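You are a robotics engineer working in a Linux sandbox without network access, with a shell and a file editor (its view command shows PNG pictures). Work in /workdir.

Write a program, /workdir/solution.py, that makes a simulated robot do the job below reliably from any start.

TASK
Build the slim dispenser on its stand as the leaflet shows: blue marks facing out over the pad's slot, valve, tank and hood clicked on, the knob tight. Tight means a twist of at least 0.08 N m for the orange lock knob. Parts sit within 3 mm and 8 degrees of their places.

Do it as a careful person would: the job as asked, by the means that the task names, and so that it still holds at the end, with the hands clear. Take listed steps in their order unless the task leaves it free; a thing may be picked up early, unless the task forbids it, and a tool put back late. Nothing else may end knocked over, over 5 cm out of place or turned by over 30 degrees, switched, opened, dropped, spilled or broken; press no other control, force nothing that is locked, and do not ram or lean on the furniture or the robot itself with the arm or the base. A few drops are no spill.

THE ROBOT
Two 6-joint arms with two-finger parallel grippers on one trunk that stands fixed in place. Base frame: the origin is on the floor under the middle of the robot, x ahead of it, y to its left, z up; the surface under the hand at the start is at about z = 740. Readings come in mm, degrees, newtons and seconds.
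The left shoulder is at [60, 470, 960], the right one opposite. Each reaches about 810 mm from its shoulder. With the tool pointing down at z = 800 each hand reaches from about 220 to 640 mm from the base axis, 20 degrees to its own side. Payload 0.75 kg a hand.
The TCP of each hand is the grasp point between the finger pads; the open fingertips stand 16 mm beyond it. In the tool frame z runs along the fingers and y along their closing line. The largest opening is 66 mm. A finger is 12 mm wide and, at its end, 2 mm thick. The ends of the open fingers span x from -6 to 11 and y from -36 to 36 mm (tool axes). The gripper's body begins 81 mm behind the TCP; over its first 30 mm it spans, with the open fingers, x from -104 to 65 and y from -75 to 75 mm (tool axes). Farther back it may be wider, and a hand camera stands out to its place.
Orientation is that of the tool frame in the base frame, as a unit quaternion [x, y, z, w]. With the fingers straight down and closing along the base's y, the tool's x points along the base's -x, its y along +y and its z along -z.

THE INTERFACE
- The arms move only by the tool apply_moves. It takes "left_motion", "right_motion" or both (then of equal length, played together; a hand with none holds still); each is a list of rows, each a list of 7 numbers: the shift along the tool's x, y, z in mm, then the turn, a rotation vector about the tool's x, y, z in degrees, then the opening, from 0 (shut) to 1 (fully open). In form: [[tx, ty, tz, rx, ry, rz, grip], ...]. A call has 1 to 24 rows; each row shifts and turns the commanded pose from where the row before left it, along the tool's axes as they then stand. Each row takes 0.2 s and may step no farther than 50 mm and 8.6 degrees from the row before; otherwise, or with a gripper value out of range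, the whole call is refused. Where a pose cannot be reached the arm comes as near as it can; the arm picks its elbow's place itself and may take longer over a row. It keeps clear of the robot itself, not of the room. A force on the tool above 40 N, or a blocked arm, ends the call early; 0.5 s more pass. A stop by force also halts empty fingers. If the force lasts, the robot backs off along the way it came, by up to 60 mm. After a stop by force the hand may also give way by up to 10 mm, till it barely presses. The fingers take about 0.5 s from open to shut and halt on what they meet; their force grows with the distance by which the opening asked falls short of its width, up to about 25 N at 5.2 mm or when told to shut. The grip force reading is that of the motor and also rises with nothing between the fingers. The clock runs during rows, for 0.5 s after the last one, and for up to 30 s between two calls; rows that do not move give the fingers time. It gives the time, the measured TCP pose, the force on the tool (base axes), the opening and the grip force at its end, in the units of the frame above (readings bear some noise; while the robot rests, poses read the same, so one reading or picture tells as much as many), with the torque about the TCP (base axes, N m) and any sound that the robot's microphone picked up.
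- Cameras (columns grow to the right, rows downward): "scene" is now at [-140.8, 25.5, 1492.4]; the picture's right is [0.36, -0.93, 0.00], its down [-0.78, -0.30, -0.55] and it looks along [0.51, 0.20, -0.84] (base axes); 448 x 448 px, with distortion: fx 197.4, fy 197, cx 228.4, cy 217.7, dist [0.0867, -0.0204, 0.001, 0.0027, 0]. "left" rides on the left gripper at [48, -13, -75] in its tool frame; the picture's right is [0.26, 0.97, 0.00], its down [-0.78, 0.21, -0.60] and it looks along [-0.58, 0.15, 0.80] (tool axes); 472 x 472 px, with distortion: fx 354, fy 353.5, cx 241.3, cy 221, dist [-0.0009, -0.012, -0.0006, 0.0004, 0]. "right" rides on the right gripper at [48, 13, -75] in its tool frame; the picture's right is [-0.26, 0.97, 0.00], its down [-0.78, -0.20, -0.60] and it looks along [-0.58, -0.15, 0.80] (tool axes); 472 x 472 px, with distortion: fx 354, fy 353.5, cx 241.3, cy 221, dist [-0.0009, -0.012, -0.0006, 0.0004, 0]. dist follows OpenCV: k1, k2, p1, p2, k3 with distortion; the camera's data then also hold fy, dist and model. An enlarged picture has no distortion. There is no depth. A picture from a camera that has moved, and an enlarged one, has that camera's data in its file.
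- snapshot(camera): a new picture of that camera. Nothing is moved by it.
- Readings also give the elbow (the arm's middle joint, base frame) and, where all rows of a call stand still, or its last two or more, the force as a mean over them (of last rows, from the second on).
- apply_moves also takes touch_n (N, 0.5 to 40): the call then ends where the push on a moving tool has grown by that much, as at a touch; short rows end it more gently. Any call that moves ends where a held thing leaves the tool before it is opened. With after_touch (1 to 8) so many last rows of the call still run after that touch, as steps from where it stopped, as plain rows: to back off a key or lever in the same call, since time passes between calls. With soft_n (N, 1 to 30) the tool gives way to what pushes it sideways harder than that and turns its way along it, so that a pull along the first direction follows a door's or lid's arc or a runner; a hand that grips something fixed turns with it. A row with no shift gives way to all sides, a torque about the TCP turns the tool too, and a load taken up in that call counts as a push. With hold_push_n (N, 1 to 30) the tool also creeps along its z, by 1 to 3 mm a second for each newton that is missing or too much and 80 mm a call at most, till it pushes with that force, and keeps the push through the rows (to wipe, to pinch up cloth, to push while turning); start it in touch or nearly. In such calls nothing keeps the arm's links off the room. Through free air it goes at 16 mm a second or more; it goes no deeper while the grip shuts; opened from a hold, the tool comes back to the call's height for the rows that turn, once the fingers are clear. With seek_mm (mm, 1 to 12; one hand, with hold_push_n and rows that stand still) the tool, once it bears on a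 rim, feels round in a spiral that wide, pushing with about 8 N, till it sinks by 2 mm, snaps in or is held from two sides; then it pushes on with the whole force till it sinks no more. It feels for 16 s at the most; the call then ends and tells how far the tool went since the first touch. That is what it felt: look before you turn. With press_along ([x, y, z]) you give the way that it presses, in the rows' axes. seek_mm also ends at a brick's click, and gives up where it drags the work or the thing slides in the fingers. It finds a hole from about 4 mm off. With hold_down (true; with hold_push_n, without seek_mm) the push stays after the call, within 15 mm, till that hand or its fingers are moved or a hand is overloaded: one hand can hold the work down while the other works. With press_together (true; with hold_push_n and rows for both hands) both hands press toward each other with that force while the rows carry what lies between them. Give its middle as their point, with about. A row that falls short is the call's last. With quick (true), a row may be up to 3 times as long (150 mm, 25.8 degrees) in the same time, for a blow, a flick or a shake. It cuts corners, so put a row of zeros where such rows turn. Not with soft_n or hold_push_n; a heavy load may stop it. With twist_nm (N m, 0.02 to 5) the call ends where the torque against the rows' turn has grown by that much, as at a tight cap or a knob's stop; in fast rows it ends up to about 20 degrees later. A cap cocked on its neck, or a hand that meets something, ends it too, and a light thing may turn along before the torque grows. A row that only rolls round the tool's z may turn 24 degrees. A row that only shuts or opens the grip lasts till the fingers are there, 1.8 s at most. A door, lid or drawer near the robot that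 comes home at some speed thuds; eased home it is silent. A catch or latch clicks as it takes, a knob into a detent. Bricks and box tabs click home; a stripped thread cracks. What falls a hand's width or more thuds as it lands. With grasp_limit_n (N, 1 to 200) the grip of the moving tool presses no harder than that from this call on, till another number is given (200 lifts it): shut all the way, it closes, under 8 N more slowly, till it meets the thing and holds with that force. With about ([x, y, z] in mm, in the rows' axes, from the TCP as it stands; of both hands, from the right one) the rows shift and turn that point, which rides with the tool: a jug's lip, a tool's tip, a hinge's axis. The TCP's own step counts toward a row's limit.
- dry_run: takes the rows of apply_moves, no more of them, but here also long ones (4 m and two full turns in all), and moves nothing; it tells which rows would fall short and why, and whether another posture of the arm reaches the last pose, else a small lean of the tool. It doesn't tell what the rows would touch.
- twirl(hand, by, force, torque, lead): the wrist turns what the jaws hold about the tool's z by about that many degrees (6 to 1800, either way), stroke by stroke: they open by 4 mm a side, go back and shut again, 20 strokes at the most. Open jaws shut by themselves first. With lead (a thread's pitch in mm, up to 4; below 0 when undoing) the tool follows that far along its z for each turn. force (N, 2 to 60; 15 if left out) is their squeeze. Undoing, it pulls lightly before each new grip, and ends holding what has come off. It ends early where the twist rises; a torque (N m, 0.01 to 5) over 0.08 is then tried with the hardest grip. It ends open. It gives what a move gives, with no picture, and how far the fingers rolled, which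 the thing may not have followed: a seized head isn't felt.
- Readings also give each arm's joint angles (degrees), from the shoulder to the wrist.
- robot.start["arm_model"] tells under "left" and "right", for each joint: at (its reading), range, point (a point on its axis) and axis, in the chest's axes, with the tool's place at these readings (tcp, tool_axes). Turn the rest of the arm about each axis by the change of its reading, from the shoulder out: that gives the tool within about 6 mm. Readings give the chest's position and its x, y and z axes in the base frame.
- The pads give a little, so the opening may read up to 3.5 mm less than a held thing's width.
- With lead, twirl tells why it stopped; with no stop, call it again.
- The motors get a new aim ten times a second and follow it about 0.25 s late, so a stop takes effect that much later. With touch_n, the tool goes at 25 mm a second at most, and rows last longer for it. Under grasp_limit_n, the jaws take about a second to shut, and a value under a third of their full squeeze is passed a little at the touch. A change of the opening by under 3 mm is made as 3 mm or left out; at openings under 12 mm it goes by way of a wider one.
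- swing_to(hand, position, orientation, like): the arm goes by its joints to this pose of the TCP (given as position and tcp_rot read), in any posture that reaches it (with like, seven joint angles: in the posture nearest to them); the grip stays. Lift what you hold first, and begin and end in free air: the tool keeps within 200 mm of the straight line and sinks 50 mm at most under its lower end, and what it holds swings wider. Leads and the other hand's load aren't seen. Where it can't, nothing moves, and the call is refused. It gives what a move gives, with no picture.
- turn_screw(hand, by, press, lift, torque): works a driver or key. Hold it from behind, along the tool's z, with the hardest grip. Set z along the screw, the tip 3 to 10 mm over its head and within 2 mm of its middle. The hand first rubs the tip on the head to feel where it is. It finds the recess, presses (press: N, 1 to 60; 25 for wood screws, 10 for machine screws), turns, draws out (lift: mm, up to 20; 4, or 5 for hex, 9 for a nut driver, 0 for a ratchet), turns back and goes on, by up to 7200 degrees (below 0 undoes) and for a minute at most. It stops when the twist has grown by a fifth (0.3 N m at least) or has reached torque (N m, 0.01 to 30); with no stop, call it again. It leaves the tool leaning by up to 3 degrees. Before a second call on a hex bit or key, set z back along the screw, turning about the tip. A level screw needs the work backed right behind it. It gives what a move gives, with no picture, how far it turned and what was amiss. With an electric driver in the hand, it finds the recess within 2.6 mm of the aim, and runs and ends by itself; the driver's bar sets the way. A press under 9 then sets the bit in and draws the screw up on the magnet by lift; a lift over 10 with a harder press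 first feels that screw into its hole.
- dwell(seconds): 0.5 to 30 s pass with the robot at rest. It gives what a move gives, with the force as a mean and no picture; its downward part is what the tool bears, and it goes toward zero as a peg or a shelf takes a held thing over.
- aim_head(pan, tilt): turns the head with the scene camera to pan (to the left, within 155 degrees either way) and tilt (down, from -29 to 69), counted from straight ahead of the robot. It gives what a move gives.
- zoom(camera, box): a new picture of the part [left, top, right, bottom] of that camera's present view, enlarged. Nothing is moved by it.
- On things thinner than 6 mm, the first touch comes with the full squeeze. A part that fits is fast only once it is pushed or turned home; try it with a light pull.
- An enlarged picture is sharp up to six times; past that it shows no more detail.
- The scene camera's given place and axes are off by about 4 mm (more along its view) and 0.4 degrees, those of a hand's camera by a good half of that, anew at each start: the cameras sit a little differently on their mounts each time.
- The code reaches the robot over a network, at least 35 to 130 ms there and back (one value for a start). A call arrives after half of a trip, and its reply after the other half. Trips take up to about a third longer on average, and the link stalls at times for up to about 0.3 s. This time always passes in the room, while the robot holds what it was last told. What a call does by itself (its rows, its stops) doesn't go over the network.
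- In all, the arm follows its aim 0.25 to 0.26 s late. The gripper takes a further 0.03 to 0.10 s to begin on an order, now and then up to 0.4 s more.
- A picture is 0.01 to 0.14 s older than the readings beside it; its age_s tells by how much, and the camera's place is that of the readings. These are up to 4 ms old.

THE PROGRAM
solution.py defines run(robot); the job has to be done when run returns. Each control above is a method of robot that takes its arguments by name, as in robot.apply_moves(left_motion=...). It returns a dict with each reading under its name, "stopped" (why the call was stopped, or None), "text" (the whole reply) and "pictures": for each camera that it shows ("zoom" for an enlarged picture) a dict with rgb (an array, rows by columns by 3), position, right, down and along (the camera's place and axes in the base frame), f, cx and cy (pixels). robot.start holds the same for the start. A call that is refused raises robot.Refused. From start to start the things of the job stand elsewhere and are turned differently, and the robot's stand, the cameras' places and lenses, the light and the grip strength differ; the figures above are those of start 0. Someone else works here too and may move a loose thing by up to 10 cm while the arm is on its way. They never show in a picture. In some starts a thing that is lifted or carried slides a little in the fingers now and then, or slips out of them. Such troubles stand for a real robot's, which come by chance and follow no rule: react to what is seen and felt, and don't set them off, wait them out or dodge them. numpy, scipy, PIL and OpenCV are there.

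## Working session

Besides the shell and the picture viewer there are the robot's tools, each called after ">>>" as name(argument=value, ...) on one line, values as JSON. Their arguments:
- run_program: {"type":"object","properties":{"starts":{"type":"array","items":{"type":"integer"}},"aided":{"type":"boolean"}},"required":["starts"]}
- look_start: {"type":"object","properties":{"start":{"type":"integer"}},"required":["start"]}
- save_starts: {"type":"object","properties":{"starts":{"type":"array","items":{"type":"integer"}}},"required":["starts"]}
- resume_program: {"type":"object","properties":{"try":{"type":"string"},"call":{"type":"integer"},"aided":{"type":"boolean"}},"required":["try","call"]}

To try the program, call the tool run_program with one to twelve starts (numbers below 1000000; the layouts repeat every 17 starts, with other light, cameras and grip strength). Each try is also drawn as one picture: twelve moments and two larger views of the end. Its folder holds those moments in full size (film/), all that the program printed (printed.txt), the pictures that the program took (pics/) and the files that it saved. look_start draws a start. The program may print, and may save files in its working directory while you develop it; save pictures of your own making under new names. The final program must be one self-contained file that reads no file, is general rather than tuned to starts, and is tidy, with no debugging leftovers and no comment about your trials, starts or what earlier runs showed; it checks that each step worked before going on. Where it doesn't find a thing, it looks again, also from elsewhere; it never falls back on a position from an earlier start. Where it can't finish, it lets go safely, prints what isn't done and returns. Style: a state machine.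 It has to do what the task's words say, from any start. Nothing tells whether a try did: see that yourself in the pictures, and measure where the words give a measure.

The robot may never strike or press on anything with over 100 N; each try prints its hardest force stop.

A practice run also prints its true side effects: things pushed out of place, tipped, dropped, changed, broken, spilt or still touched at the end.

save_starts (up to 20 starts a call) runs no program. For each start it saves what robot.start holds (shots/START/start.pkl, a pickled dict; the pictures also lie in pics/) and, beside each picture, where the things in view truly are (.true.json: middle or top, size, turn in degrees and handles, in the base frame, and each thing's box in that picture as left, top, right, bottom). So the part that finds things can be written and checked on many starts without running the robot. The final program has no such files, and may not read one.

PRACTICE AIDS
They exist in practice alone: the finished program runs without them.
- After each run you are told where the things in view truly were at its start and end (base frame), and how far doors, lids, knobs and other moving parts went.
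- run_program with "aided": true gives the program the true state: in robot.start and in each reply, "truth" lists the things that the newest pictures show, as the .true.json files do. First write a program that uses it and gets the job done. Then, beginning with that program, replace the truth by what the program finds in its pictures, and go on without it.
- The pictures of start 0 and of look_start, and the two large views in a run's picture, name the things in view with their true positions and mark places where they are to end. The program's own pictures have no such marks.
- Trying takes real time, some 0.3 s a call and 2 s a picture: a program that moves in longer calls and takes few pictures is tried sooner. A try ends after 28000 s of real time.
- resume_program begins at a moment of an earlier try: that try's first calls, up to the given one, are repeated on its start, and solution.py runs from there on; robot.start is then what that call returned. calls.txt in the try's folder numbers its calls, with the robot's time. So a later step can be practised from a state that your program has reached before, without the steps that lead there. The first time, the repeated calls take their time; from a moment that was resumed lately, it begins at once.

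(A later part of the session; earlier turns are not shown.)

```bash
cd /workdir && ls -la . src runs
```

```text
.:
total 132
drwxr-xr-x  7 agent agent  4096 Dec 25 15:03 .
drwxr-xr-x 22 root  root   4096 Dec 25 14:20 ..
-rw-r--r--  1 agent agent  2885 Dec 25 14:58 dev.py
-rw-r--r--  1 agent agent   838 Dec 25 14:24 ex1.py
-rw-r--r--  1 agent agent   907 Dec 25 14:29 ex2.py
-rw-r--r--  1 agent agent  1843 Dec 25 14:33 ex3.py
-rw-r--r--  1 agent agent  2147 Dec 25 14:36 ex4.py
-rw-r--r--  1 agent agent  1454 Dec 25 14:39 ex5.py
-rw-r--r--  1 agent agent   870 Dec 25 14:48 ex6.py
-rw-r--r--  1 agent agent  1645 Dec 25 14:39 exlib.py
-rw-r--r--  1 agent agent  2640 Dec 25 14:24 lib0.py
-rw-r--r--  1 agent agent  3583 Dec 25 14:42 m_finger.py
-rw-r--r--  1 agent agent  2944 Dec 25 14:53 m_finger2.py
-rw-r--r--  1 agent agent  3419 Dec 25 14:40 m_parts.py
-rw-r--r--  1 agent agent  1548 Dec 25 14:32 m_stand.py
-rw-r--r--  1 agent agent   556 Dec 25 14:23 mont.py
drwxr-xr-x  2 agent agent  4096 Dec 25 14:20 pics
-rw-r--r--  1 agent agent   464 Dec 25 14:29 pk.py
drwxr-xr-x 25 agent agent  4096 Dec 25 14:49 runs
drwxr-xr-x 19 agent agent  4096 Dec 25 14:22 shots
-rw-r--r--  1 agent agent 27799 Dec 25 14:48 solution.py
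drwxr-xr-x  2 agent agent  4096 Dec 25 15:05 src
drwxr-xr-x  3 agent agent  4096 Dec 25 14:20 start0
-rw-r--r--  1 agent agent  2068 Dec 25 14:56 surv.py
-rw-r--r--  1 agent agent  1776 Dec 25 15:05 t.py
-rw-r--r--  1 agent agent   789 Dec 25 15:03 t2.py

runs:
total 100
drwxr-xr-x 25 agent agent 4096 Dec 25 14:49 .
drwxr-xr-x  7 agent agent 4096 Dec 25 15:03 ..
drwxr-xr-x  4 agent agent 4096 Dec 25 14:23 002_start4
drwxr-xr-x  4 agent agent 4096 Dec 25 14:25 003_start4
drwxr-xr-x  4 agent agent 4096 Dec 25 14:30 004_start4
drwxr-xr-x  4 agent agent 4096 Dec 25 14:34 005_start4
drwxr-xr-x  4 agent agent 4096 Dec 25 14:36 006_start4
drwxr-xr-x  4 agent agent 4096 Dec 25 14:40 007_start4
drwxr-xr-x  4 agent agent 4096 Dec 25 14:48 008_start17
drwxr-xr-x  4 agent agent 4096 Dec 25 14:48 008_start18
drwxr-xr-x  4 agent agent 4096 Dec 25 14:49 009_start19
drwxr-xr-x  4 agent agent 4096 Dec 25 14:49 009_start20
drwxr-xr-x  4 agent agent 4096 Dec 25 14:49 009_start21
drwxr-xr-x  4 agent agent 4096 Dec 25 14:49 009_start22
drwxr-xr-x  4 agent agent 4096 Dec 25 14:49 009_start23
drwxr-xr-x  4 agent agent 4096 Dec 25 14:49 009_start24
drwxr-xr-x  4 agent agent 4096 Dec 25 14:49 009_start25
drwxr-xr-x  4 agent agent 4096 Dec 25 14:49 009_start26
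drwxr-xr-x  4 agent agent 4096 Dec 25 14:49 010_start27
drwxr-xr-x  4 agent agent 4096 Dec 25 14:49 010_start28
drwxr-xr-x  4 agent agent 4096 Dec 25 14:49 010_start29
drwxr-xr-x  4 agent agent 4096 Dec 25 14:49 010_start30
drwxr-xr-x  4 agent agent 4096 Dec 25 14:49 010_start31
drwxr-xr-x  4 agent agent 4096 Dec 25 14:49 010_start32
drwxr-xr-x  4 agent agent 4096 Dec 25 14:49 010_start33

src:
total 64
drwxr-xr-x 2 agent agent  4096 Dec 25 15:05 .
drwxr-xr-x 7 agent agent  4096 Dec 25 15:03 ..
-rw-r--r-- 1 agent agent  8727 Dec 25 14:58 a_geom.py
-rw-r--r-- 1 agent agent  7620 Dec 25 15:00 b_things.py
-rw-r--r-- 1 agent agent 15675 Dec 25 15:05 c_vision.py
-rw-r--r-- 1 agent agent  3713 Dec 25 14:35 d_kin.py
-rw-r--r-- 1 agent agent  5340 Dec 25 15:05 e_arm.py
-rw-r--r-- 1 agent agent  5268 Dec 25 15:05 f_belief.py
```

```bash
cd /workdir && cat src/a_geom.py src/b_things.py
```

```text
from functools import lru_cache

import cv2
import numpy as np
from scipy.spatial import ConvexHull
from scipy.spatial.transform import Rotation

# --------------------------------------------------------------------------- poses

UP = np.array([0.0, 0.0, 1.0])


def unit(v):
    v = np.asarray(v, float)
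    return v / max(np.linalg.norm(v), 1e-12)


def turn(vector):
    """Rotation matrix of a rotation vector in degrees."""
    return cv2.Rodrigues(np.radians(np.asarray(vector, float)))[0]


def turn_of(matrix):
    """Rotation vector in degrees of a rotation matrix or pose."""
    return Rotation.from_matrix(matrix[:3, :3]).as_rotvec(degrees=True)


def pose(position=(0, 0, 0), rotation=None):
    T = np.eye(4)
    T[:3, 3] = position
    if rotation is not None:
        T[:3, :3] = rotation
    return T


def spin(x=0.0, y=0.0, z=0.0):
    return pose(rotation=turn([x, y, z]))


def shift(x=0.0, y=0.0, z=0.0):
    return pose((x, y, z))


def inv(T):
    return pose(-T[:3, :3].T @ T[:3, 3], T[:3, :3].T)


def apply(T, points):
    return np.asarray(points, float) @ T[:3, :3].T + T[:3, 3]


def angle(a, b):
    return np.degrees(np.arccos(np.clip(unit(a) @ unit(b), -1, 1)))


def align(a, b):
    """Shortest rotation that takes direction a to direction b."""
    axis = np.cross(unit(a), unit(b))
    if np.linalg.norm(axis) < 1e-9:
        axis = np.cross(a, (0.31, 0.87, 0.38))
    return turn(unit(axis) * angle(a, b))


def turned_about(T, point, rotation):
    return pose(point) @ pose(rotation=rotation) @ pose(-np.asarray(point)) @ T


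def heading(v):
    return np.degrees(np.arctan2(v[1], v[0]))


def wrap(degrees, period=360.0):
    return (degrees + period / 2) % period - period / 2


def blend(A, B, share):
    return pose(A[:3, 3] + share * (B[:3, 3] - A[:3, 3]), A[:3, :3] @ turn(share * turn_of(inv(A) @ B)))


def gap(A, B):
    """Distance in mm and in degrees between two poses."""
    return np.linalg.norm(A[:3, 3] - B[:3, 3]), np.linalg.norm(turn_of(inv(A) @ B))


# --------------------------------------------------------------------------- shapes

def lathe(profile, paint, at=(0, 0), sides=32):
    """Skin of revolution; the profile of (radius, z) runs up the outside and inward over the top."""
    a = np.arange(sides) * 2 * np.pi / sides
    rings = [np.c_[at[0] + max(r, 0.01) * np.cos(a), at[1] + max(r, 0.01) * np.sin(a), np.full(sides, z)]
             for r, z in profile]
    return np.array(rings), paint


def prism(profile, paint, at=(0, 0)):
    """Skin of rectangles; the profile holds (half length in x, half length in y, z)."""
    corners = np.array([[1, 1], [-1, 1], [-1, -1], [1, -1]])
    rings = [np.c_[corners * np.maximum([hx, hy], 0.01) + at, np.full(4, z)] for hx, hy, z in profile]
    return np.array(rings), paint


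def block(hx, hy, z0, z1, paint, at=(0, 0)):
    return prism([(0, 0, z0), (hx, hy, z0), (hx, hy, z1), (0, 0, z1)], paint, at)


def moved(skin, T):
    return apply(T, skin[0]), skin[1]


class Shape:
    """Quad mesh with its creases. The rim of an open skin counts as a crease, so a flat skin is a printed mark."""

    def __init__(self, skins):
        quads, paints, ends, sides, rims = [], [], [], [], []
        for rings, paint in skins:
            k, n = rings.shape[:2]
            ahead = np.roll(rings, -1, axis=1)
            face = len(paints) + np.arange((k - 1) * n).reshape(k - 1, n)
            quads.append(np.stack([rings[:-1], ahead[:-1], ahead[1:], rings[1:]], 2).reshape(-1, 4, 3))
            paints += [paint] * face.size
            ends += [np.stack([rings, ahead], 2).reshape(-1, 2, 3), np.stack([rings[:-1], rings[1:]], 2).reshape(-1, 2, 3)]
            sides += [np.stack([np.r_[face[:1], face], np.r_[face, face[-1:]]], 2).reshape(-1, 2),
                      np.stack([np.roll(face, 1, axis=1), face], 2).reshape(-1, 2)]
            rims += [np.repeat(np.isin(np.arange(k), (0, k - 1)), n), np.zeros(face.size, bool)]
        self.quads, self.paints = np.concatenate(quads), np.array(paints)
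        normals = np.cross(self.quads[:, 2] - self.quads[:, 0], self.quads[:, 3] - self.quads[:, 1])
        self.areas = np.linalg.norm(normals, axis=1) / 2
        self.normals = normals / np.maximum(2 * self.areas, 1e-12)[:, None]
        self.middles = self.quads.mean(1)
        self.ends, self.sides = np.concatenate(ends), np.concatenate(sides)
        bend = np.einsum('ij,ij->i', self.normals[self.sides[:, 0]], self.normals[self.sides[:, 1]])
        self.crease = (bend < 0.93) | np.concatenate(rims)
        self.usable = np.linalg.norm(self.ends[:, 1] - self.ends[:, 0], axis=1) > 0.1
        self.points = self.quads.reshape(-1, 3)
        self.low, self.high = self.points.min(0), self.points.max(0)
        self.middle = (self.low + self.high) / 2
        self.radius = np.linalg.norm(self.points - self.middle, axis=1).max()

    def facing(self, eye):
        return np.einsum('ij,ij->i', self.normals, eye - self.middles) > 0

    def hides(self, eye, points, slack=0.6):
        """Which points lie behind this shape as seen from the eye (all in the shape's frame)."""
        front = self.facing(eye) & (self.areas > 0.01)
        q, normals = self.quads[front] - eye, self.normals[front]
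        rays = points - eye
        length = np.linalg.norm(rays, axis=1)
        rays = (rays / length[:, None]).astype(np.float32)
        inside = np.ones((len(points), len(q)), bool)
        for i in range(4):
            inside &= rays @ np.cross(q[:, i], q[:, (i + 1) % 4]).astype(np.float32).T <= 1e-4
        row, col = np.nonzero(inside)
        slope = np.minimum(np.einsum('ij,ij->i', rays[row], normals[col]), -1e-6)
        depth = np.einsum('ij,ij->i', q[col, 0], normals[col]) / slope
        hidden = np.zeros(len(points), bool)
        hidden[row[(depth > 0) & (depth < length[row] - np.minimum(slack / np.sqrt(-slope), 5 * slack))]] = True
        return hidden

    def edge_samples(self, eye, spacing):
        """Edge numbers and shares along them for the creases and outlines that face the eye."""
        front = self.facing(eye)[self.sides]
        outline = front[:, 0] != front[:, 1]
        edges = np.nonzero(self.usable & (outline | (self.crease & front.any(1))))[0]
        a, b = self.ends[edges, 0] - eye, self.ends[edges, 1] - eye
        seen = np.linalg.norm(np.cross(a, b), axis=1) / np.linalg.norm(a + b, axis=1) * 2
        marks = np.r_[0, np.cumsum(seen)]
        along = np.arange(spacing / 2, marks[-1], spacing)
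        index = np.searchsorted(marks, along) - 1
        return edges[index], (along - marks[index]) / seen[index]

    def on_edges(self, edges, shares):
        a, b = self.ends[edges, 0], self.ends[edges, 1]
        return a + shares[:, None] * (b - a), (b - a) / np.linalg.norm(b - a, axis=1)[:, None]

    def face_samples(self, eye, count):
        """Points spread over the faces that the eye sees, with their paints."""
        rays = eye - self.middles
        weight = self.areas * np.maximum(np.einsum('ij,ij->i', self.normals, rays), 0)
        marks = np.cumsum(weight)
        k = np.arange(count)
        face = np.searchsorted(marks, (k + 0.5) / count * marks[-1])
        s, t = (0.1 + 0.8 * (k * 0.7549 % 1))[:, None], (0.1 + 0.8 * (k * 0.5698 % 1))[:, None]
        q = self.quads[face]
        points = (1 - t) * ((1 - s) * q[:, 0] + s * q[:, 1]) + t * ((1 - s) * q[:, 3] + s * q[:, 2])
        keep = ~self.hides(eye, points, 0.02)
        return points[keep], self.paints[face[keep]]


class Solid:
    """A box or an upright cylinder that the hands have to keep clear of."""

    def __init__(self, half, z0, z1, at=(0, 0), placed=np.eye(4)):
        self.round = np.isscalar(half)
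        self.half = np.r_[np.ones(2) * half, (z1 - z0) / 2]
        self.placed = placed @ shift(at[0], at[1], (z0 + z1) / 2)
        self.radius = np.linalg.norm(self.half)

    def distance(self, T, points):
        """Signed distances from the points to this solid of a thing at the pose T."""
        T = T @ self.placed
        local = np.abs((points - T[:3, 3]) @ T[:3, :3])
        if self.round:
            local = np.c_[np.hypot(local[:, 0], local[:, 1]), local[:, 2]]
        over = local - self.half[self.round:]
        return np.linalg.norm(np.maximum(over, 0), axis=1) + np.minimum(over.max(1), 0)

    def surface(self, spacing):
        axes = [np.linspace(-h, h, int(2 * h / spacing) + 2) for h in self.half]
        grid = np.stack(np.meshgrid(*axes), -1).reshape(-1, 3)
        grid = grid[(np.abs(grid) > self.half - 1e-6).any(1)]
        if self.round:
            grid[:, :2] *= np.minimum(self.half[0] / np.maximum(np.hypot(grid[:, 0], grid[:, 1]), 1e-6), 1)[:, None]
        return apply(self.placed, grid)


# --------------------------------------------------------------------------- the things of the job

TABLE = 740.0


class Kind:
    """What a thing looks like and the room it takes. `turns` lists the turns about z that leave it the same
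    (None: all of them), `tilts` the ways it can come to lie, and `seat` is its place in the stand's frame."""

    def __init__(self, skins, solids, turns=(0,), tilts=((0, 0),), main=None, seat=None):
        self.skins, self.shape, self.solids, self.turns, self.seat = skins, Shape(skins), solids, turns, seat
        self.main = main or skins[0][1]
        self.rests = [self.resting(tilt) for tilt in tilts]
        self.surface = np.concatenate([solid.surface(8.0) for solid in solids])

    def resting(self, tilt):
        """Its pose over the point beneath its middle, when it lies on a level top with that tilt."""
        T = spin(*tilt)
        return shift(*-apply(T, self.shape.middle)[:2], -apply(T, self.shape.points)[:, 2].min()) @ T


def dot(radius, z, paint, at=(0, 0)):
    return lathe([(radius, z + 0.05), (0, z + 0.05)], paint, at, 16)


def on_front(skin, x, z):
    """Moves a flat mark onto the face that looks along -x."""
    return moved(skin, shift(x - 0.05, 0, z) @ spin(y=-90))


STAND = Kind(
    [prism([(54.8, 49.9, 0), (54.8, 49.9, 3), (0, 0, 3)], 'steel', (5, 0)),
     prism([(10.3, 21.6, 3), (10.3, 21.6, 29.2)], 'steel', (22.5, 0)),
     block(40.35, 27.9, 29.2, 35.2, 'dark', (-7.65, 0)),
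     prism([(29.7, 24.75, 35.2), (29.7, 24.75, 41.2), (27.7, 22.75, 44.2), (26.55, 21.6, 44.2), (26.55, 21.6, 35.2)], 'dark'),
     lathe([(12, 35.2), (12, 49.2), (7.5, 49.2), (6, 47.6), (6, 29.2)], 'dark'),
     prism([(6.5, 21.6, 35.2), (6.5, 21.6, 51.2), (5, 20.1, 51.2), (3.4, 19.4, 40), (3.4, 19.4, 35.2)], 'dark', (-41.6, 0))]
    + [dot(4, 3, 'steel', (5 + x, y)) for x in (-45, 45) for y in (-40, 40)],
    [Solid((55, 50), 0, 3, (5, 0)), Solid((11, 22), 3, 29, (22.5, 0)), Solid((40.5, 28), 29, 35.2, (-7.5, 0)),
     Solid((30, 25), 35, 44.2), Solid(12, 35, 49.2), Solid((6.5, 21.6), 35, 51.2, (-41.6, 0))], main='dark')

RACK = Kind(
    [block(25, 75, 0, 34, 'brown'), dot(3.8, 34.3, 'steel', (18, -68)), dot(3.8, 34.3, 'steel', (-18, 68))]
    + [dot(6.2, 34, 'dark', (0, y)) for y in (-50, 0, 50)],
    [Solid((25, 75), 0, 34)], turns=(0, 180))

HOLDER = Kind(
    [block(20.7, 36.1, 0, 4, 'brown'), block(11.8, 28, 4, 21, 'brown')],
    [Solid((21, 36), 0, 4), Solid((12, 28), 0, 21)], turns=(0, 180))

PANEL = shift(-21.5, 0, 134.5) @ spin(y=-60)
LEAFLET = Kind(
    [moved(prism([(150, 210, 0), (0, 0, 0)], 'white'), PANEL)],
    [Solid((151, 210), -5, 0, placed=PANEL), Solid((97, 210), 0, 4)])

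NOZZLE = Kind(
    [lathe([(0, 0), (2, 0), (5.15, 5.6), (5.15, 29), (12, 29), (12, 40), (7.4, 40), (5.9, 38.6), (5.9, 31.8), (0, 31.8)], 'white')],
    [Solid(5.2, 0, 29), Solid(12, 29, 40)], turns=None, tilts=((0, 0), (0, 73.7), (0, 180)), seat=shift(z=20.2))

PUMP = Kind(
    [lathe([(0, 0), (3.6, 0), (5.15, 2), (5.15, 8), (14.1, 8), (14.1, 24), (13.5, 24), (13.5, 36), (7.4, 36), (5.9, 34.6),
            (5.9, 27.5), (0, 27.5)], 'blue')],
    [Solid(5.2, 0, 8), Solid(14, 8, 36)], turns=None, tilts=((0, 0), (0, 90), (0, 180)), seat=shift(z=52.2))

VALVE = Kind(
    [lathe([(0, 0), (3.6, 0), (5.15, 2), (5.15, 8), (11, 8), (11, 18), (10, 19), (0, 19)], 'red'), dot(3.9, 19, 'dark')],
    [Solid(5.2, 0, 8), Solid(11, 8, 19)], turns=None, tilts=((0, 0), (0, 47), (0, 90), (0, 180)), seat=shift(z=80.2))

TANK = Kind(
    [prism([(33, 28, 66), (33, 28, 142), (29.5, 24.4, 142), (29.5, 24.4, 148), (0, 0, 148)], 'white'),
     prism([(0, 0, 63), (29.9, 24.9, 63), (29.9, 24.9, 0), (33, 28, 0), (33, 28, 66)], 'dark'),
     lathe([(21, 148), (21, 151), (16.5, 151), (16.5, 148.1)], 'white'),
     on_front(prism([(71, 15.5, 0), (0, 0, 0)], 'blue'), -33, 71)],
    [Solid((33, 28), 63, 142), Solid((29.5, 24.5), 142, 148), Solid(21, 148, 151.5)]
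    + [Solid((1.5, 28), 0, 63, (x, 0)) for x in (-31.5, 31.5)] + [Solid((33, 1.5), 0, 63, (0, y)) for y in (-26.5, 26.5)],
    tilts=((0, 0), (90, 0), (-90, 0), (0, 90), (0, -90), (0, 180)), seat=shift(z=35.2))

PAD = Kind(
    [prism([(0, 0, 19), (5.8, 22.2, 19), (7, 23.4, 20.2), (7, 23.4, 61.8), (5.8, 22.2, 63), (0, 0, 63)], 'grey'),
     block(2.8, 18.5, 0, 19, 'grey'), on_front(dot(12.5, 0, 'blue'), -7, 47.4)],
    [Solid((7, 23.2), 19, 63), Solid((3, 18.5), 0, 19)], tilts=((0, 90), (0, -90), (90, 0), (-90, 0), (0, 180)), seat=shift(-41.6, 0, 35.2))

STRAINER = Kind(
    [lathe([(0, 0), (13, 0), (15.1, 2), (15.1, 26.2), (20.3, 26.2), (20.3, 37), (12.9, 37), (12.9, 3), (0, 3)], 'yellow')],
    [Solid(15.1, 0, 26), Solid(20.4, 26, 37)], turns=None, tilts=((0, 0), (0, 78), (0, 180)), seat=shift(z=160.2))

HOOD = Kind(
    [prism([(0, 0, 21), (30, 25, 21), (30, 25, 0), (32.95, 27.9, 0), (32.95, 27.9, 24), (0, 0, 24)], 'dark'),
     lathe([(3.05, 24), (3.05, 32.7), (2, 34), (0, 34)], 'steel', sides=16)],
    [Solid((33, 28), 0, 24), Solid(3, 24, 34)], turns=(0, 180), tilts=((0, 0), (159, 0), (0, 162), (90, 0), (0, 90)), seat=shift(z=177.2))

KNOB = Kind(
    [lathe([(0, 11), (3.6, 11), (3.6, 0), (13.3, 0), (13.3, 12.4), (11.8, 14), (0, 14)], 'orange')],
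    [Solid(13.3, 0, 14)], turns=None, tilts=((0, 0), (0, 90), (0, 180)), seat=shift(z=201.2))

PARTS = dict(nozzle=NOZZLE, pump=PUMP, valve=VALVE, tank=TANK, pad=PAD, strainer=STRAINER, hood=HOOD, knob=KNOB)
FIXTURES = dict(stand=STAND, rack=RACK, holder=HOLDER, leaflet=LEAFLET)
STORED = dict(rack=dict(pump=shift(0, 0, 26), valve=shift(0, -50, 26)), holder=dict(pad=shift(z=4)))

NEIGHBOUR = Kind(                       # the next work place along the bench, in the stand's frame
    [moved(LEAFLET.skins[0], shift(219, 650)), block(20, 20, 0, 66, 'blue', (-20, 480)), block(70, 60, 0, 135, 'steel', (10, 650))],
    [Solid((151, 230), -60, 5, placed=shift(219, 650) @ PANEL), Solid(22, 0, 66, (-20, 480)), Solid((110, 65), 0, 140, (-10, 650))])


def loaded(fixture):
    """A fixture together with the parts that it holds at first."""
    skins = [moved(skin, T) for name, T in STORED[fixture].items() for skin in PARTS[name].skins]
    return Kind(FIXTURES[fixture].skins + skins, FIXTURES[fixture].solids)

# --------------------------------------------------------------------------- the gripper

WIDEST = 66.0
TIP = np.array([2.9, 0.0, 16.3])        # between the fingertips, in the tool's frame
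BODY = [Solid((32, 75), -125, -81), Solid((52, 26), -160, -81, (-52, 0)), Solid((33, 28), -125, -70, (33, 0)),
        Solid((36, 40), -230, -125)]


def finger_ring(width, back):
    """Corners of one finger's cross-section, so many mm behind its tip."""
    inner, outer = width / 2 - 0.08 + 0.102 * min(back, 62), width / 2 + 1.7 + 0.441 * min(back, 55)
    low, high = -2.1 - 0.36 * min(back, 75), 7.9 + 0.197 * back if back <= 55 else 30
    return [(x, y, TIP[2] - back) for x, y in ((high, outer), (low, outer), (low, inner), (high, inner))]


@lru_cache(16)
def finger_shape(width):
    """Both fingers with their cut-outs; only the edges near the tips are fit for measuring."""
    rings = np.array([finger_ring(width, back) for back in (90, 64, 55, 42, 0, 0)])
    rings[-1] += 0.999 * (rings[-1].mean(0) - rings[-1])
    notch = np.array([(x, width / 2 - 0.13 + 0.102 * back, TIP[2] - back) for x, back in ((5.6, 37.7), (1.75, 17.7), (-5.4, 37.7))])
    notch = np.array([notch, notch + 0.999 * (notch.mean(0) - notch)])
    shape = Shape([(skin, 'dark') for one in (rings, notch) for skin in (one, (one * (1, -1, 1))[:, ::-1])])
    shape.usable &= shape.ends[:, :, 2].max(1) > -10
    return shape
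```

```bash
cd /workdir && cat src/c_vision.py
```

```text
# --------------------------------------------------------------------------- pictures

PAINTS = dict(                          # ranges of hue, saturation and value
    blue=((203, 236), (0.36, 2), (0.15, 2)), brown=((10, 29), (0.3, 0.72), (0.05, 0.52)),
    dark=((-99, 999), (-1, 0.48), (-1, 0.5)), grey=((-99, 999), (-1, 0.24), (0.26, 0.82)),
    steel=((-99, 999), (-1, 0.23), (0.2, 2)), white=((-99, 999), (-1, 0.25), (0.45, 2)),
    orange=((10, 31), (0.64, 2), (0.33, 2)), red=((-12, 10), (0.55, 2), (0.15, 2)),
    yellow=((32, 60), (0.65, 2), (0.15, 2)), wood=((28, 47), (0.22, 0.66), (0.3, 2)))
SHRINK = 3                              # coarse searches run on a picture this many times smaller


class Fixed:
    def __init__(self, T):
        self.pose = T


class View:
    """One picture without distortion; `frame.pose` tells where its camera is."""

    def __init__(self, picture, frame=None):
        self.rgb = np.ascontiguousarray(picture['rgb'])
        self.f, self.centre = float(picture['f']), np.array([picture['cx'], picture['cy']], float)
        self.size = np.array(self.rgb.shape[1::-1])
        self.frame = frame or Fixed(camera_of(picture))
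        self.soft = cv2.GaussianBlur(self.rgb.astype(np.float32), (0, 0), 0.8)
        self.hsv = cv2.cvtColor(self.soft / 255, cv2.COLOR_RGB2HSV)
        self.hsv[..., 0] = wrap(self.hsv[..., 0] - 120) + 120
        self.maps = {}

    @property
    def camera(self):
        return self.frame.pose

    @property
    def eye(self):
        return self.camera[:3, 3]

    def project(self, points):
        local = apply(inv(self.camera), points)
        depth = np.maximum(local[..., 2], 1.0)
        return self.centre + self.f * local[..., :2] / depth[..., None], depth

    def ray(self, uv):
        return self.camera[:3, :3] @ unit(np.r_[(np.asarray(uv) - self.centre) / self.f, 1])

    def at_height(self, uv, z):
        ray = self.ray(uv)
        return self.eye + ray * (z - self.eye[2]) / min(ray[2], -0.01)

    def within(self, uv, margin=3):
        return ((uv > margin) & (uv < self.size - 1 - margin)).all(-1)

    def blocked(self, points, blockers):
        """Which points lie behind any of the blockers, given as pairs of shape and pose."""
        hidden = np.zeros(len(points), bool)
        for shape, T in blockers:
            eye, local = apply(inv(T), self.eye), apply(inv(T), points)
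            rays = local - eye
            share = np.clip(rays @ (shape.middle - eye) / (rays ** 2).sum(1), 0, 1)
            near = ~hidden & (np.linalg.norm(eye + share[:, None] * rays - shape.middle, axis=1) < shape.radius)
            if near.any():
                hidden[near] = shape.hides(eye, local[near])
        return hidden

    def paint(self, name):
        """How well each pixel agrees with a paint, from 0 to 1."""
        if name not in self.maps:
            low, high = np.array(PAINTS[name], np.float32).T
            inside = np.minimum(self.hsv - low, high - self.hsv) / np.float32([4, 0.08, 0.08])
            self.maps[name] = np.clip(inside + 0.5, 0, 1).min(2)
        return self.maps[name]

    def coarse(self, name):
        """A shrunken map with a blank border, of a paint or of the edges across one of eight directions."""
        if ('coarse', name) not in self.maps:
            found = self.edge_maps() if name not in PAINTS else {name: shrunk(self.paint(name))}
            self.maps.update({('coarse', key): np.pad(m, 200) for key, m in found.items()})
        return self.maps['coarse', name]

    def edge_maps(self):
        small = shrunk(np.sqrt(self.soft + 4) * 16)
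        gx, gy = cv2.Sobel(small, cv2.CV_32F, 1, 0) / 8, cv2.Sobel(small, cv2.CV_32F, 0, 1) / 8
        best = (gx ** 2 + gy ** 2).argmax(2)[..., None]
        gx, gy = np.take_along_axis(gx, best, 2)[..., 0], np.take_along_axis(gy, best, 2)[..., 0]
        power, way = gx ** 2 + gy ** 2, np.arctan2(gy, gx)
        power = power / (power + 4.0 ** 2)
        return {k: cv2.GaussianBlur(power * (np.cos(way - k * np.pi / 8) ** 6 - 0.22), (0, 0), 0.8) for k in range(8)}


def shrunk(image):
    rows, columns = np.array(image.shape[:2]) // SHRINK
    return cv2.resize(image[:rows * SHRINK, :columns * SHRINK], (columns, rows), interpolation=cv2.INTER_AREA)


def camera_of(picture):
    u, _, vt = np.linalg.svd(np.c_[picture['right'], picture['down'], picture['along']])
    return pose(picture['position'], u @ vt)


def joined(tiles):
    """One picture out of several enlarged parts of the same view."""
    f = np.mean([t['f'] for t in tiles])
    corners = np.array([[(0 - t['cx'], 0 - t['cy']), np.array(t['rgb'].shape[1::-1]) - (t['cx'], t['cy'])] for t in tiles])
    corners = corners * f / np.array([t['f'] for t in tiles])[:, None, None]
    low, high = corners[:, 0].min(0), corners[:, 1].max(0)
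    rgb = np.zeros((*(high - low).astype(int)[::-1], 3), np.uint8)
    for tile, corner in zip(tiles, corners[:, 0]):
        cv2.warpAffine(tile['rgb'], np.c_[np.eye(2) * f / tile['f'], corner - low], rgb.shape[1::-1], rgb,
                       cv2.INTER_LINEAR, cv2.BORDER_TRANSPARENT)
    return dict(tiles[0], rgb=rgb, f=f, cx=-low[0], cy=-low[1])


# --------------------------------------------------------------------------- fitting shapes to pictures

class Trace:
    """The visible edges of a shape in one view, with the picture's edges found near them."""

    def __init__(self, view, shape, T, blockers=(), spacing=5.0, margin=3):
        eye = apply(inv(T), view.eye)
        depth = np.linalg.norm(eye - shape.middle)
        self.edges, self.shares = shape.edge_samples(eye, max(spacing * depth / view.f, shape.radius / 45))
        points, ways = shape.on_edges(self.edges, self.shares)
        own = ~shape.hides(eye, points)
        keep = own & view.within(view.project(apply(T, points))[0], margin)
        keep[keep] = ~view.blocked(apply(T, points[keep]), blockers)
        self.share_seen = keep.sum() / max(own.sum(), 1)
        self.view, self.points, self.ways = view, points[keep], ways[keep]
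        self.edges, self.shares = self.edges[keep], self.shares[keep]
        self.place(T)

    def place(self, T):
        self.uv = self.view.project(apply(T, self.points))[0]
        along = self.view.project(apply(T, self.points + 0.1 * self.ways))[0] - self.uv
        self.along = along / np.maximum(np.linalg.norm(along, axis=1), 1e-9)[:, None]
        self.across = self.along[:, ::-1] * (1, -1)

    def search(self, reach, keep=4):
        """Finds the strongest steps in colour across each edge, up to `reach` pixels from it."""
        steps = np.arange(-reach - 2, reach + 3, dtype=float)
        grid = self.uv[:, None] + steps[None, :, None] * self.across[:, None]
        profile = sum(cv2.remap(self.view.soft, (grid + t * self.along[:, None]).astype(np.float32), None,
                                cv2.INTER_LINEAR, borderMode=cv2.BORDER_REPLICATE) for t in (-3, -1.5, 0, 1.5, 3)) / 5
        slope = np.linalg.norm(profile[:, 2:] - profile[:, :-2], axis=2) / 2
        left, mid, right = slope[:, :-2], slope[:, 1:-1], slope[:, 2:]
        peaks = np.where((mid >= left) & (mid > right), mid, 0) * 8 / np.sqrt(profile[:, 2:-2].mean(2) + 4)
        best = np.argsort(-peaks, axis=1)[:, :keep]
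        fine = (left - right) / np.minimum(2 * (left - 2 * mid + right), -1e-6)
        self.offsets = steps[2:-2][best] + np.clip(np.take_along_axis(fine, best, 1), -0.5, 0.5)
        height = np.take_along_axis(peaks, best, 1)
        self.strength = height ** 2 / (height ** 2 + 3.0 ** 2) * np.sqrt(height / np.maximum(height[:, :1], 1e-6))

    def errors(self, points, scale):
        """Signed distances in pixels from the projected points to the likeliest found edges, and their weights."""
        moved_by = np.einsum('ij,ij->i', self.view.project(points)[0] - self.uv, self.across)
        errors = self.offsets - moved_by[:, None]
        weights = self.strength / (1 + (errors / scale) ** 2) ** 2
        best = weights.argmax(1)[:, None]
        return np.take_along_axis(errors, best, 1)[:, 0], np.take_along_axis(weights, best, 1)[:, 0]

    def slopes(self, points, pivot):
        """Change of those distances per mm of shift and per degree of turn about the pivot."""
        camera = self.view.camera
        local = apply(inv(camera), points)
        g = np.c_[self.across, -np.einsum('ij,ij->i', self.across, local[:, :2]) / local[:, 2]]
        g = (g * self.view.f / local[:, 2:]) @ camera[:3, :3].T
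        return np.c_[g, np.radians(np.cross(points - pivot, g))]


def painted(view, shape, T, blockers, count=80):
    """Pixels that should show the shape's faces, with their paints."""
    points, paints = shape.face_samples(apply(inv(T), view.eye), count)
    points = apply(T, points)
    keep = ~view.blocked(points, blockers)
    return view.project(points[keep])[0], paints[keep]


def change(shape, A, B):
    """Shift of the shape's middle and turn about it, from pose A to pose B."""
    return np.r_[apply(B, shape.middle) - apply(A, shape.middle), turn_of(B @ inv(A))]


def changed(shape, T, step):
    return pose(step[:3]) @ turned_about(T, apply(T, shape.middle), turn(step[3:]))


class Fit:
    """A shape's pose fitted to the edges in a view, starting at T. `cover` is the covariance of its change from
    the prior pose. `weight` and `pull` hold what the picture alone says, as a quadratic about the result."""

    def __init__(self, view, shape, T, cover, prior=None, blockers=(), reaches=(10, 6, 4, 2)):
        prior = T if prior is None else prior
        stiffness = np.linalg.inv(cover + np.eye(6) * 1e-6)
        self.pose, self.score, self.edges, self.paint, self.share_seen = T, 0.0, 0.0, 0.0, 0.0
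        per_mm = view.f / view.project(apply(T, shape.middle))[1]
        for i, reach in enumerate(reaches):
            if i % 2 == 0:
                trace = Trace(view, shape, T, blockers)
            if len(trace.points) < 12:
                return
            trace.place(T)
            trace.search(reach)
            for scale in (0.8, 0.6, 0.4, 0.4):
                points = apply(T, trace.points)
                errors, weights = trace.errors(points, max(reach * scale, 0.25 * per_mm, 1.0))
                J = trace.slopes(points, apply(T, shape.middle))
                weights = weights / ((0.6 * reach) ** 2 + (0.3 * per_mm) ** 2)
                self.weight, pull = J.T @ (J * weights[:, None]), J.T @ (errors * weights)
                step = np.linalg.solve(stiffness + self.weight, pull - stiffness @ change(shape, prior, T))
                T, self.pull = changed(shape, T, step), pull - self.weight @ step
        self.pose, self.share_seen = T, trace.share_seen
        self.edges = float(trace.errors(apply(T, trace.points), max(2.0, 0.45 * per_mm))[1].mean())
        spots, paints = painted(view, shape, T, blockers)
        inside = view.within(spots, 0)
        agreed = [view.paint(paint)[v, u] for (u, v), paint in zip(spots[inside].round().astype(int), paints[inside])]
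        self.paint = float(np.mean(agreed)) if agreed else 0.0
        self.score = self.edges * min(1.0, self.paint + 0.2)


def slide(view, shape, T, reach_mm, blockers=(), count=3):
    """Slides the shape's edges and paints over the picture. Returns the best scores, each with the ray on which
    the shape's middle then lies."""
    uv, depth = view.project(apply(T, shape.middle))
    reach = int(min(reach_mm * view.f / depth / SHRINK, 60)) + 1
    trace = Trace(view, shape, T, blockers, 6.0, -reach * SHRINK // 2)
    spots, paints = painted(view, shape, T, blockers, 50)
    if len(trace.points) < 10 or not len(spots):
        return []
    ways = np.round(np.arctan2(trace.across[:, 1], trace.across[:, 0]) / np.pi * 8).astype(int) % 8
    score = np.zeros((2 * reach + 1,) * 2, np.float32)
    for places, names, weight in ((trace.uv, ways, 1.0), (spots, paints, 0.5)):
        corners = np.round(np.clip(places + 0.5, -300, view.size + 300) / SHRINK - 0.5).astype(int) + 200 - reach
        for (u, v), name in zip(corners, names):
            score += view.coarse(name)[v:v + 2 * reach + 1, u:u + 2 * reach + 1] * (weight / len(names))
    found = []
    for _ in range(count):
        v, u = np.unravel_index(score.argmax(), score.shape)
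        found.append((float(score[v, u]) * trace.share_seen ** 0.3, view.ray(uv + (np.array([u, v]) - reach) * SHRINK)))
        score[max(v - 3, 0):v + 4, max(u - 3, 0):u + 4] = -1
    return found


def blobs(view, paint, size, height, allowed, blockers, count):
    """Places at that height where a patch of the paint, about that many mm across, stands out."""
    depth = np.linalg.norm(view.at_height(view.size / 2, height) - view.eye)
    sigma = 0.3 * size * view.f / depth / SHRINK
    small = view.paint(paint).copy()
    for shape, T in blockers:
        for quad in view.project(apply(T, shape.quads))[0]:
            cv2.fillConvexPoly(small, quad.round().astype(np.int32), 0)
    small = shrunk(small)
    strength = cv2.GaussianBlur(small, (0, 0), sigma) - 0.6 * cv2.GaussianBlur(small, (0, 0), 2.5 * sigma)
    rows, columns = np.nonzero((strength > 0.06) & (strength == cv2.dilate(strength, np.ones((2 * int(sigma) + 3,) * 2))))
    order = np.argsort(-strength[rows, columns])
    places = [view.at_height((np.array([columns[i], rows[i]]) + 0.5) * SHRINK, height) for i in order]
    return [place for place in places if allowed(place)][:count]


def table_outline(view):
    """The outline of the bench's top in the base frame's x and y."""
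    wood = cv2.morphologyEx(shrunk(view.paint('wood')), cv2.MORPH_OPEN, np.ones((5, 5))) > 0.7
    _, labels, sizes, _ = cv2.connectedComponentsWithStats(wood.astype(np.uint8))
    large = 1 + np.nonzero(sizes[1:, cv2.CC_STAT_AREA] > 0.03 * wood.sum())[0]
    corners = cv2.convexHull(np.argwhere(np.isin(labels, large))[:, ::-1].astype(np.int32))[:, 0]
    return np.float32([view.at_height((uv + 0.5) * SHRINK, TABLE)[:2] for uv in corners])


def lying_cover(mm=15.0, degrees=8.0):
    return np.diag([mm, mm, 0.3, 0.1, 0.1, degrees]) ** 2


def best_placed(view, shape, starts, reach_mm, blockers, reaches=(7, 5, 3, 2)):
    """The best fit of a shape that keeps its height and tilt, out of several rough poses."""
    trials = []
    for T in starts:
        middle = apply(T, shape.middle)
        trials += [(score, pose(view.eye + ray * (middle[2] - view.eye[2]) / ray[2] - middle) @ T)
                   for score, ray in slide(view, shape, T, reach_mm, blockers, 2)]
    trials.sort(key=lambda trial: -trial[0])
    fits = [Fit(view, shape, T, lying_cover(), blockers=blockers, reaches=reaches) for _, T in trials[:6]]
    return max(fits, key=merit, default=None)


def merit(fit):
    return fit.score * min(1.0, 0.4 + fit.share_seen)


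def hunt(view, kind, rests, allowed, blockers):
    """Fits for a thing that lies somewhere on the table in one of the given ways, the best first."""
    shape, fits = kind.shape, []
    main = shape.paints == kind.main
    heart = np.average(shape.middles[main], axis=0, weights=shape.areas[main])
    size = np.median(np.ptp(shape.quads[main].reshape(-1, 3), axis=0))
    for rest in rests:
        span = 360 if abs(rest[2, 2]) < 0.99 else 360 // len(kind.turns) if kind.turns else 1
        turned = [spin(z=yaw) @ rest for yaw in range(0, span, 12)]
        for place in blobs(view, kind.main, size, TABLE + apply(rest, heart)[2], allowed, blockers, 6):
            fits.append(best_placed(view, shape, [pose(place - apply(T, heart)) @ T for T in turned], 10 + size / 2, blockers))
    return sorted((fit for fit in fits if fit and allowed(apply(fit.pose, shape.middle))), key=merit, reverse=True)
```

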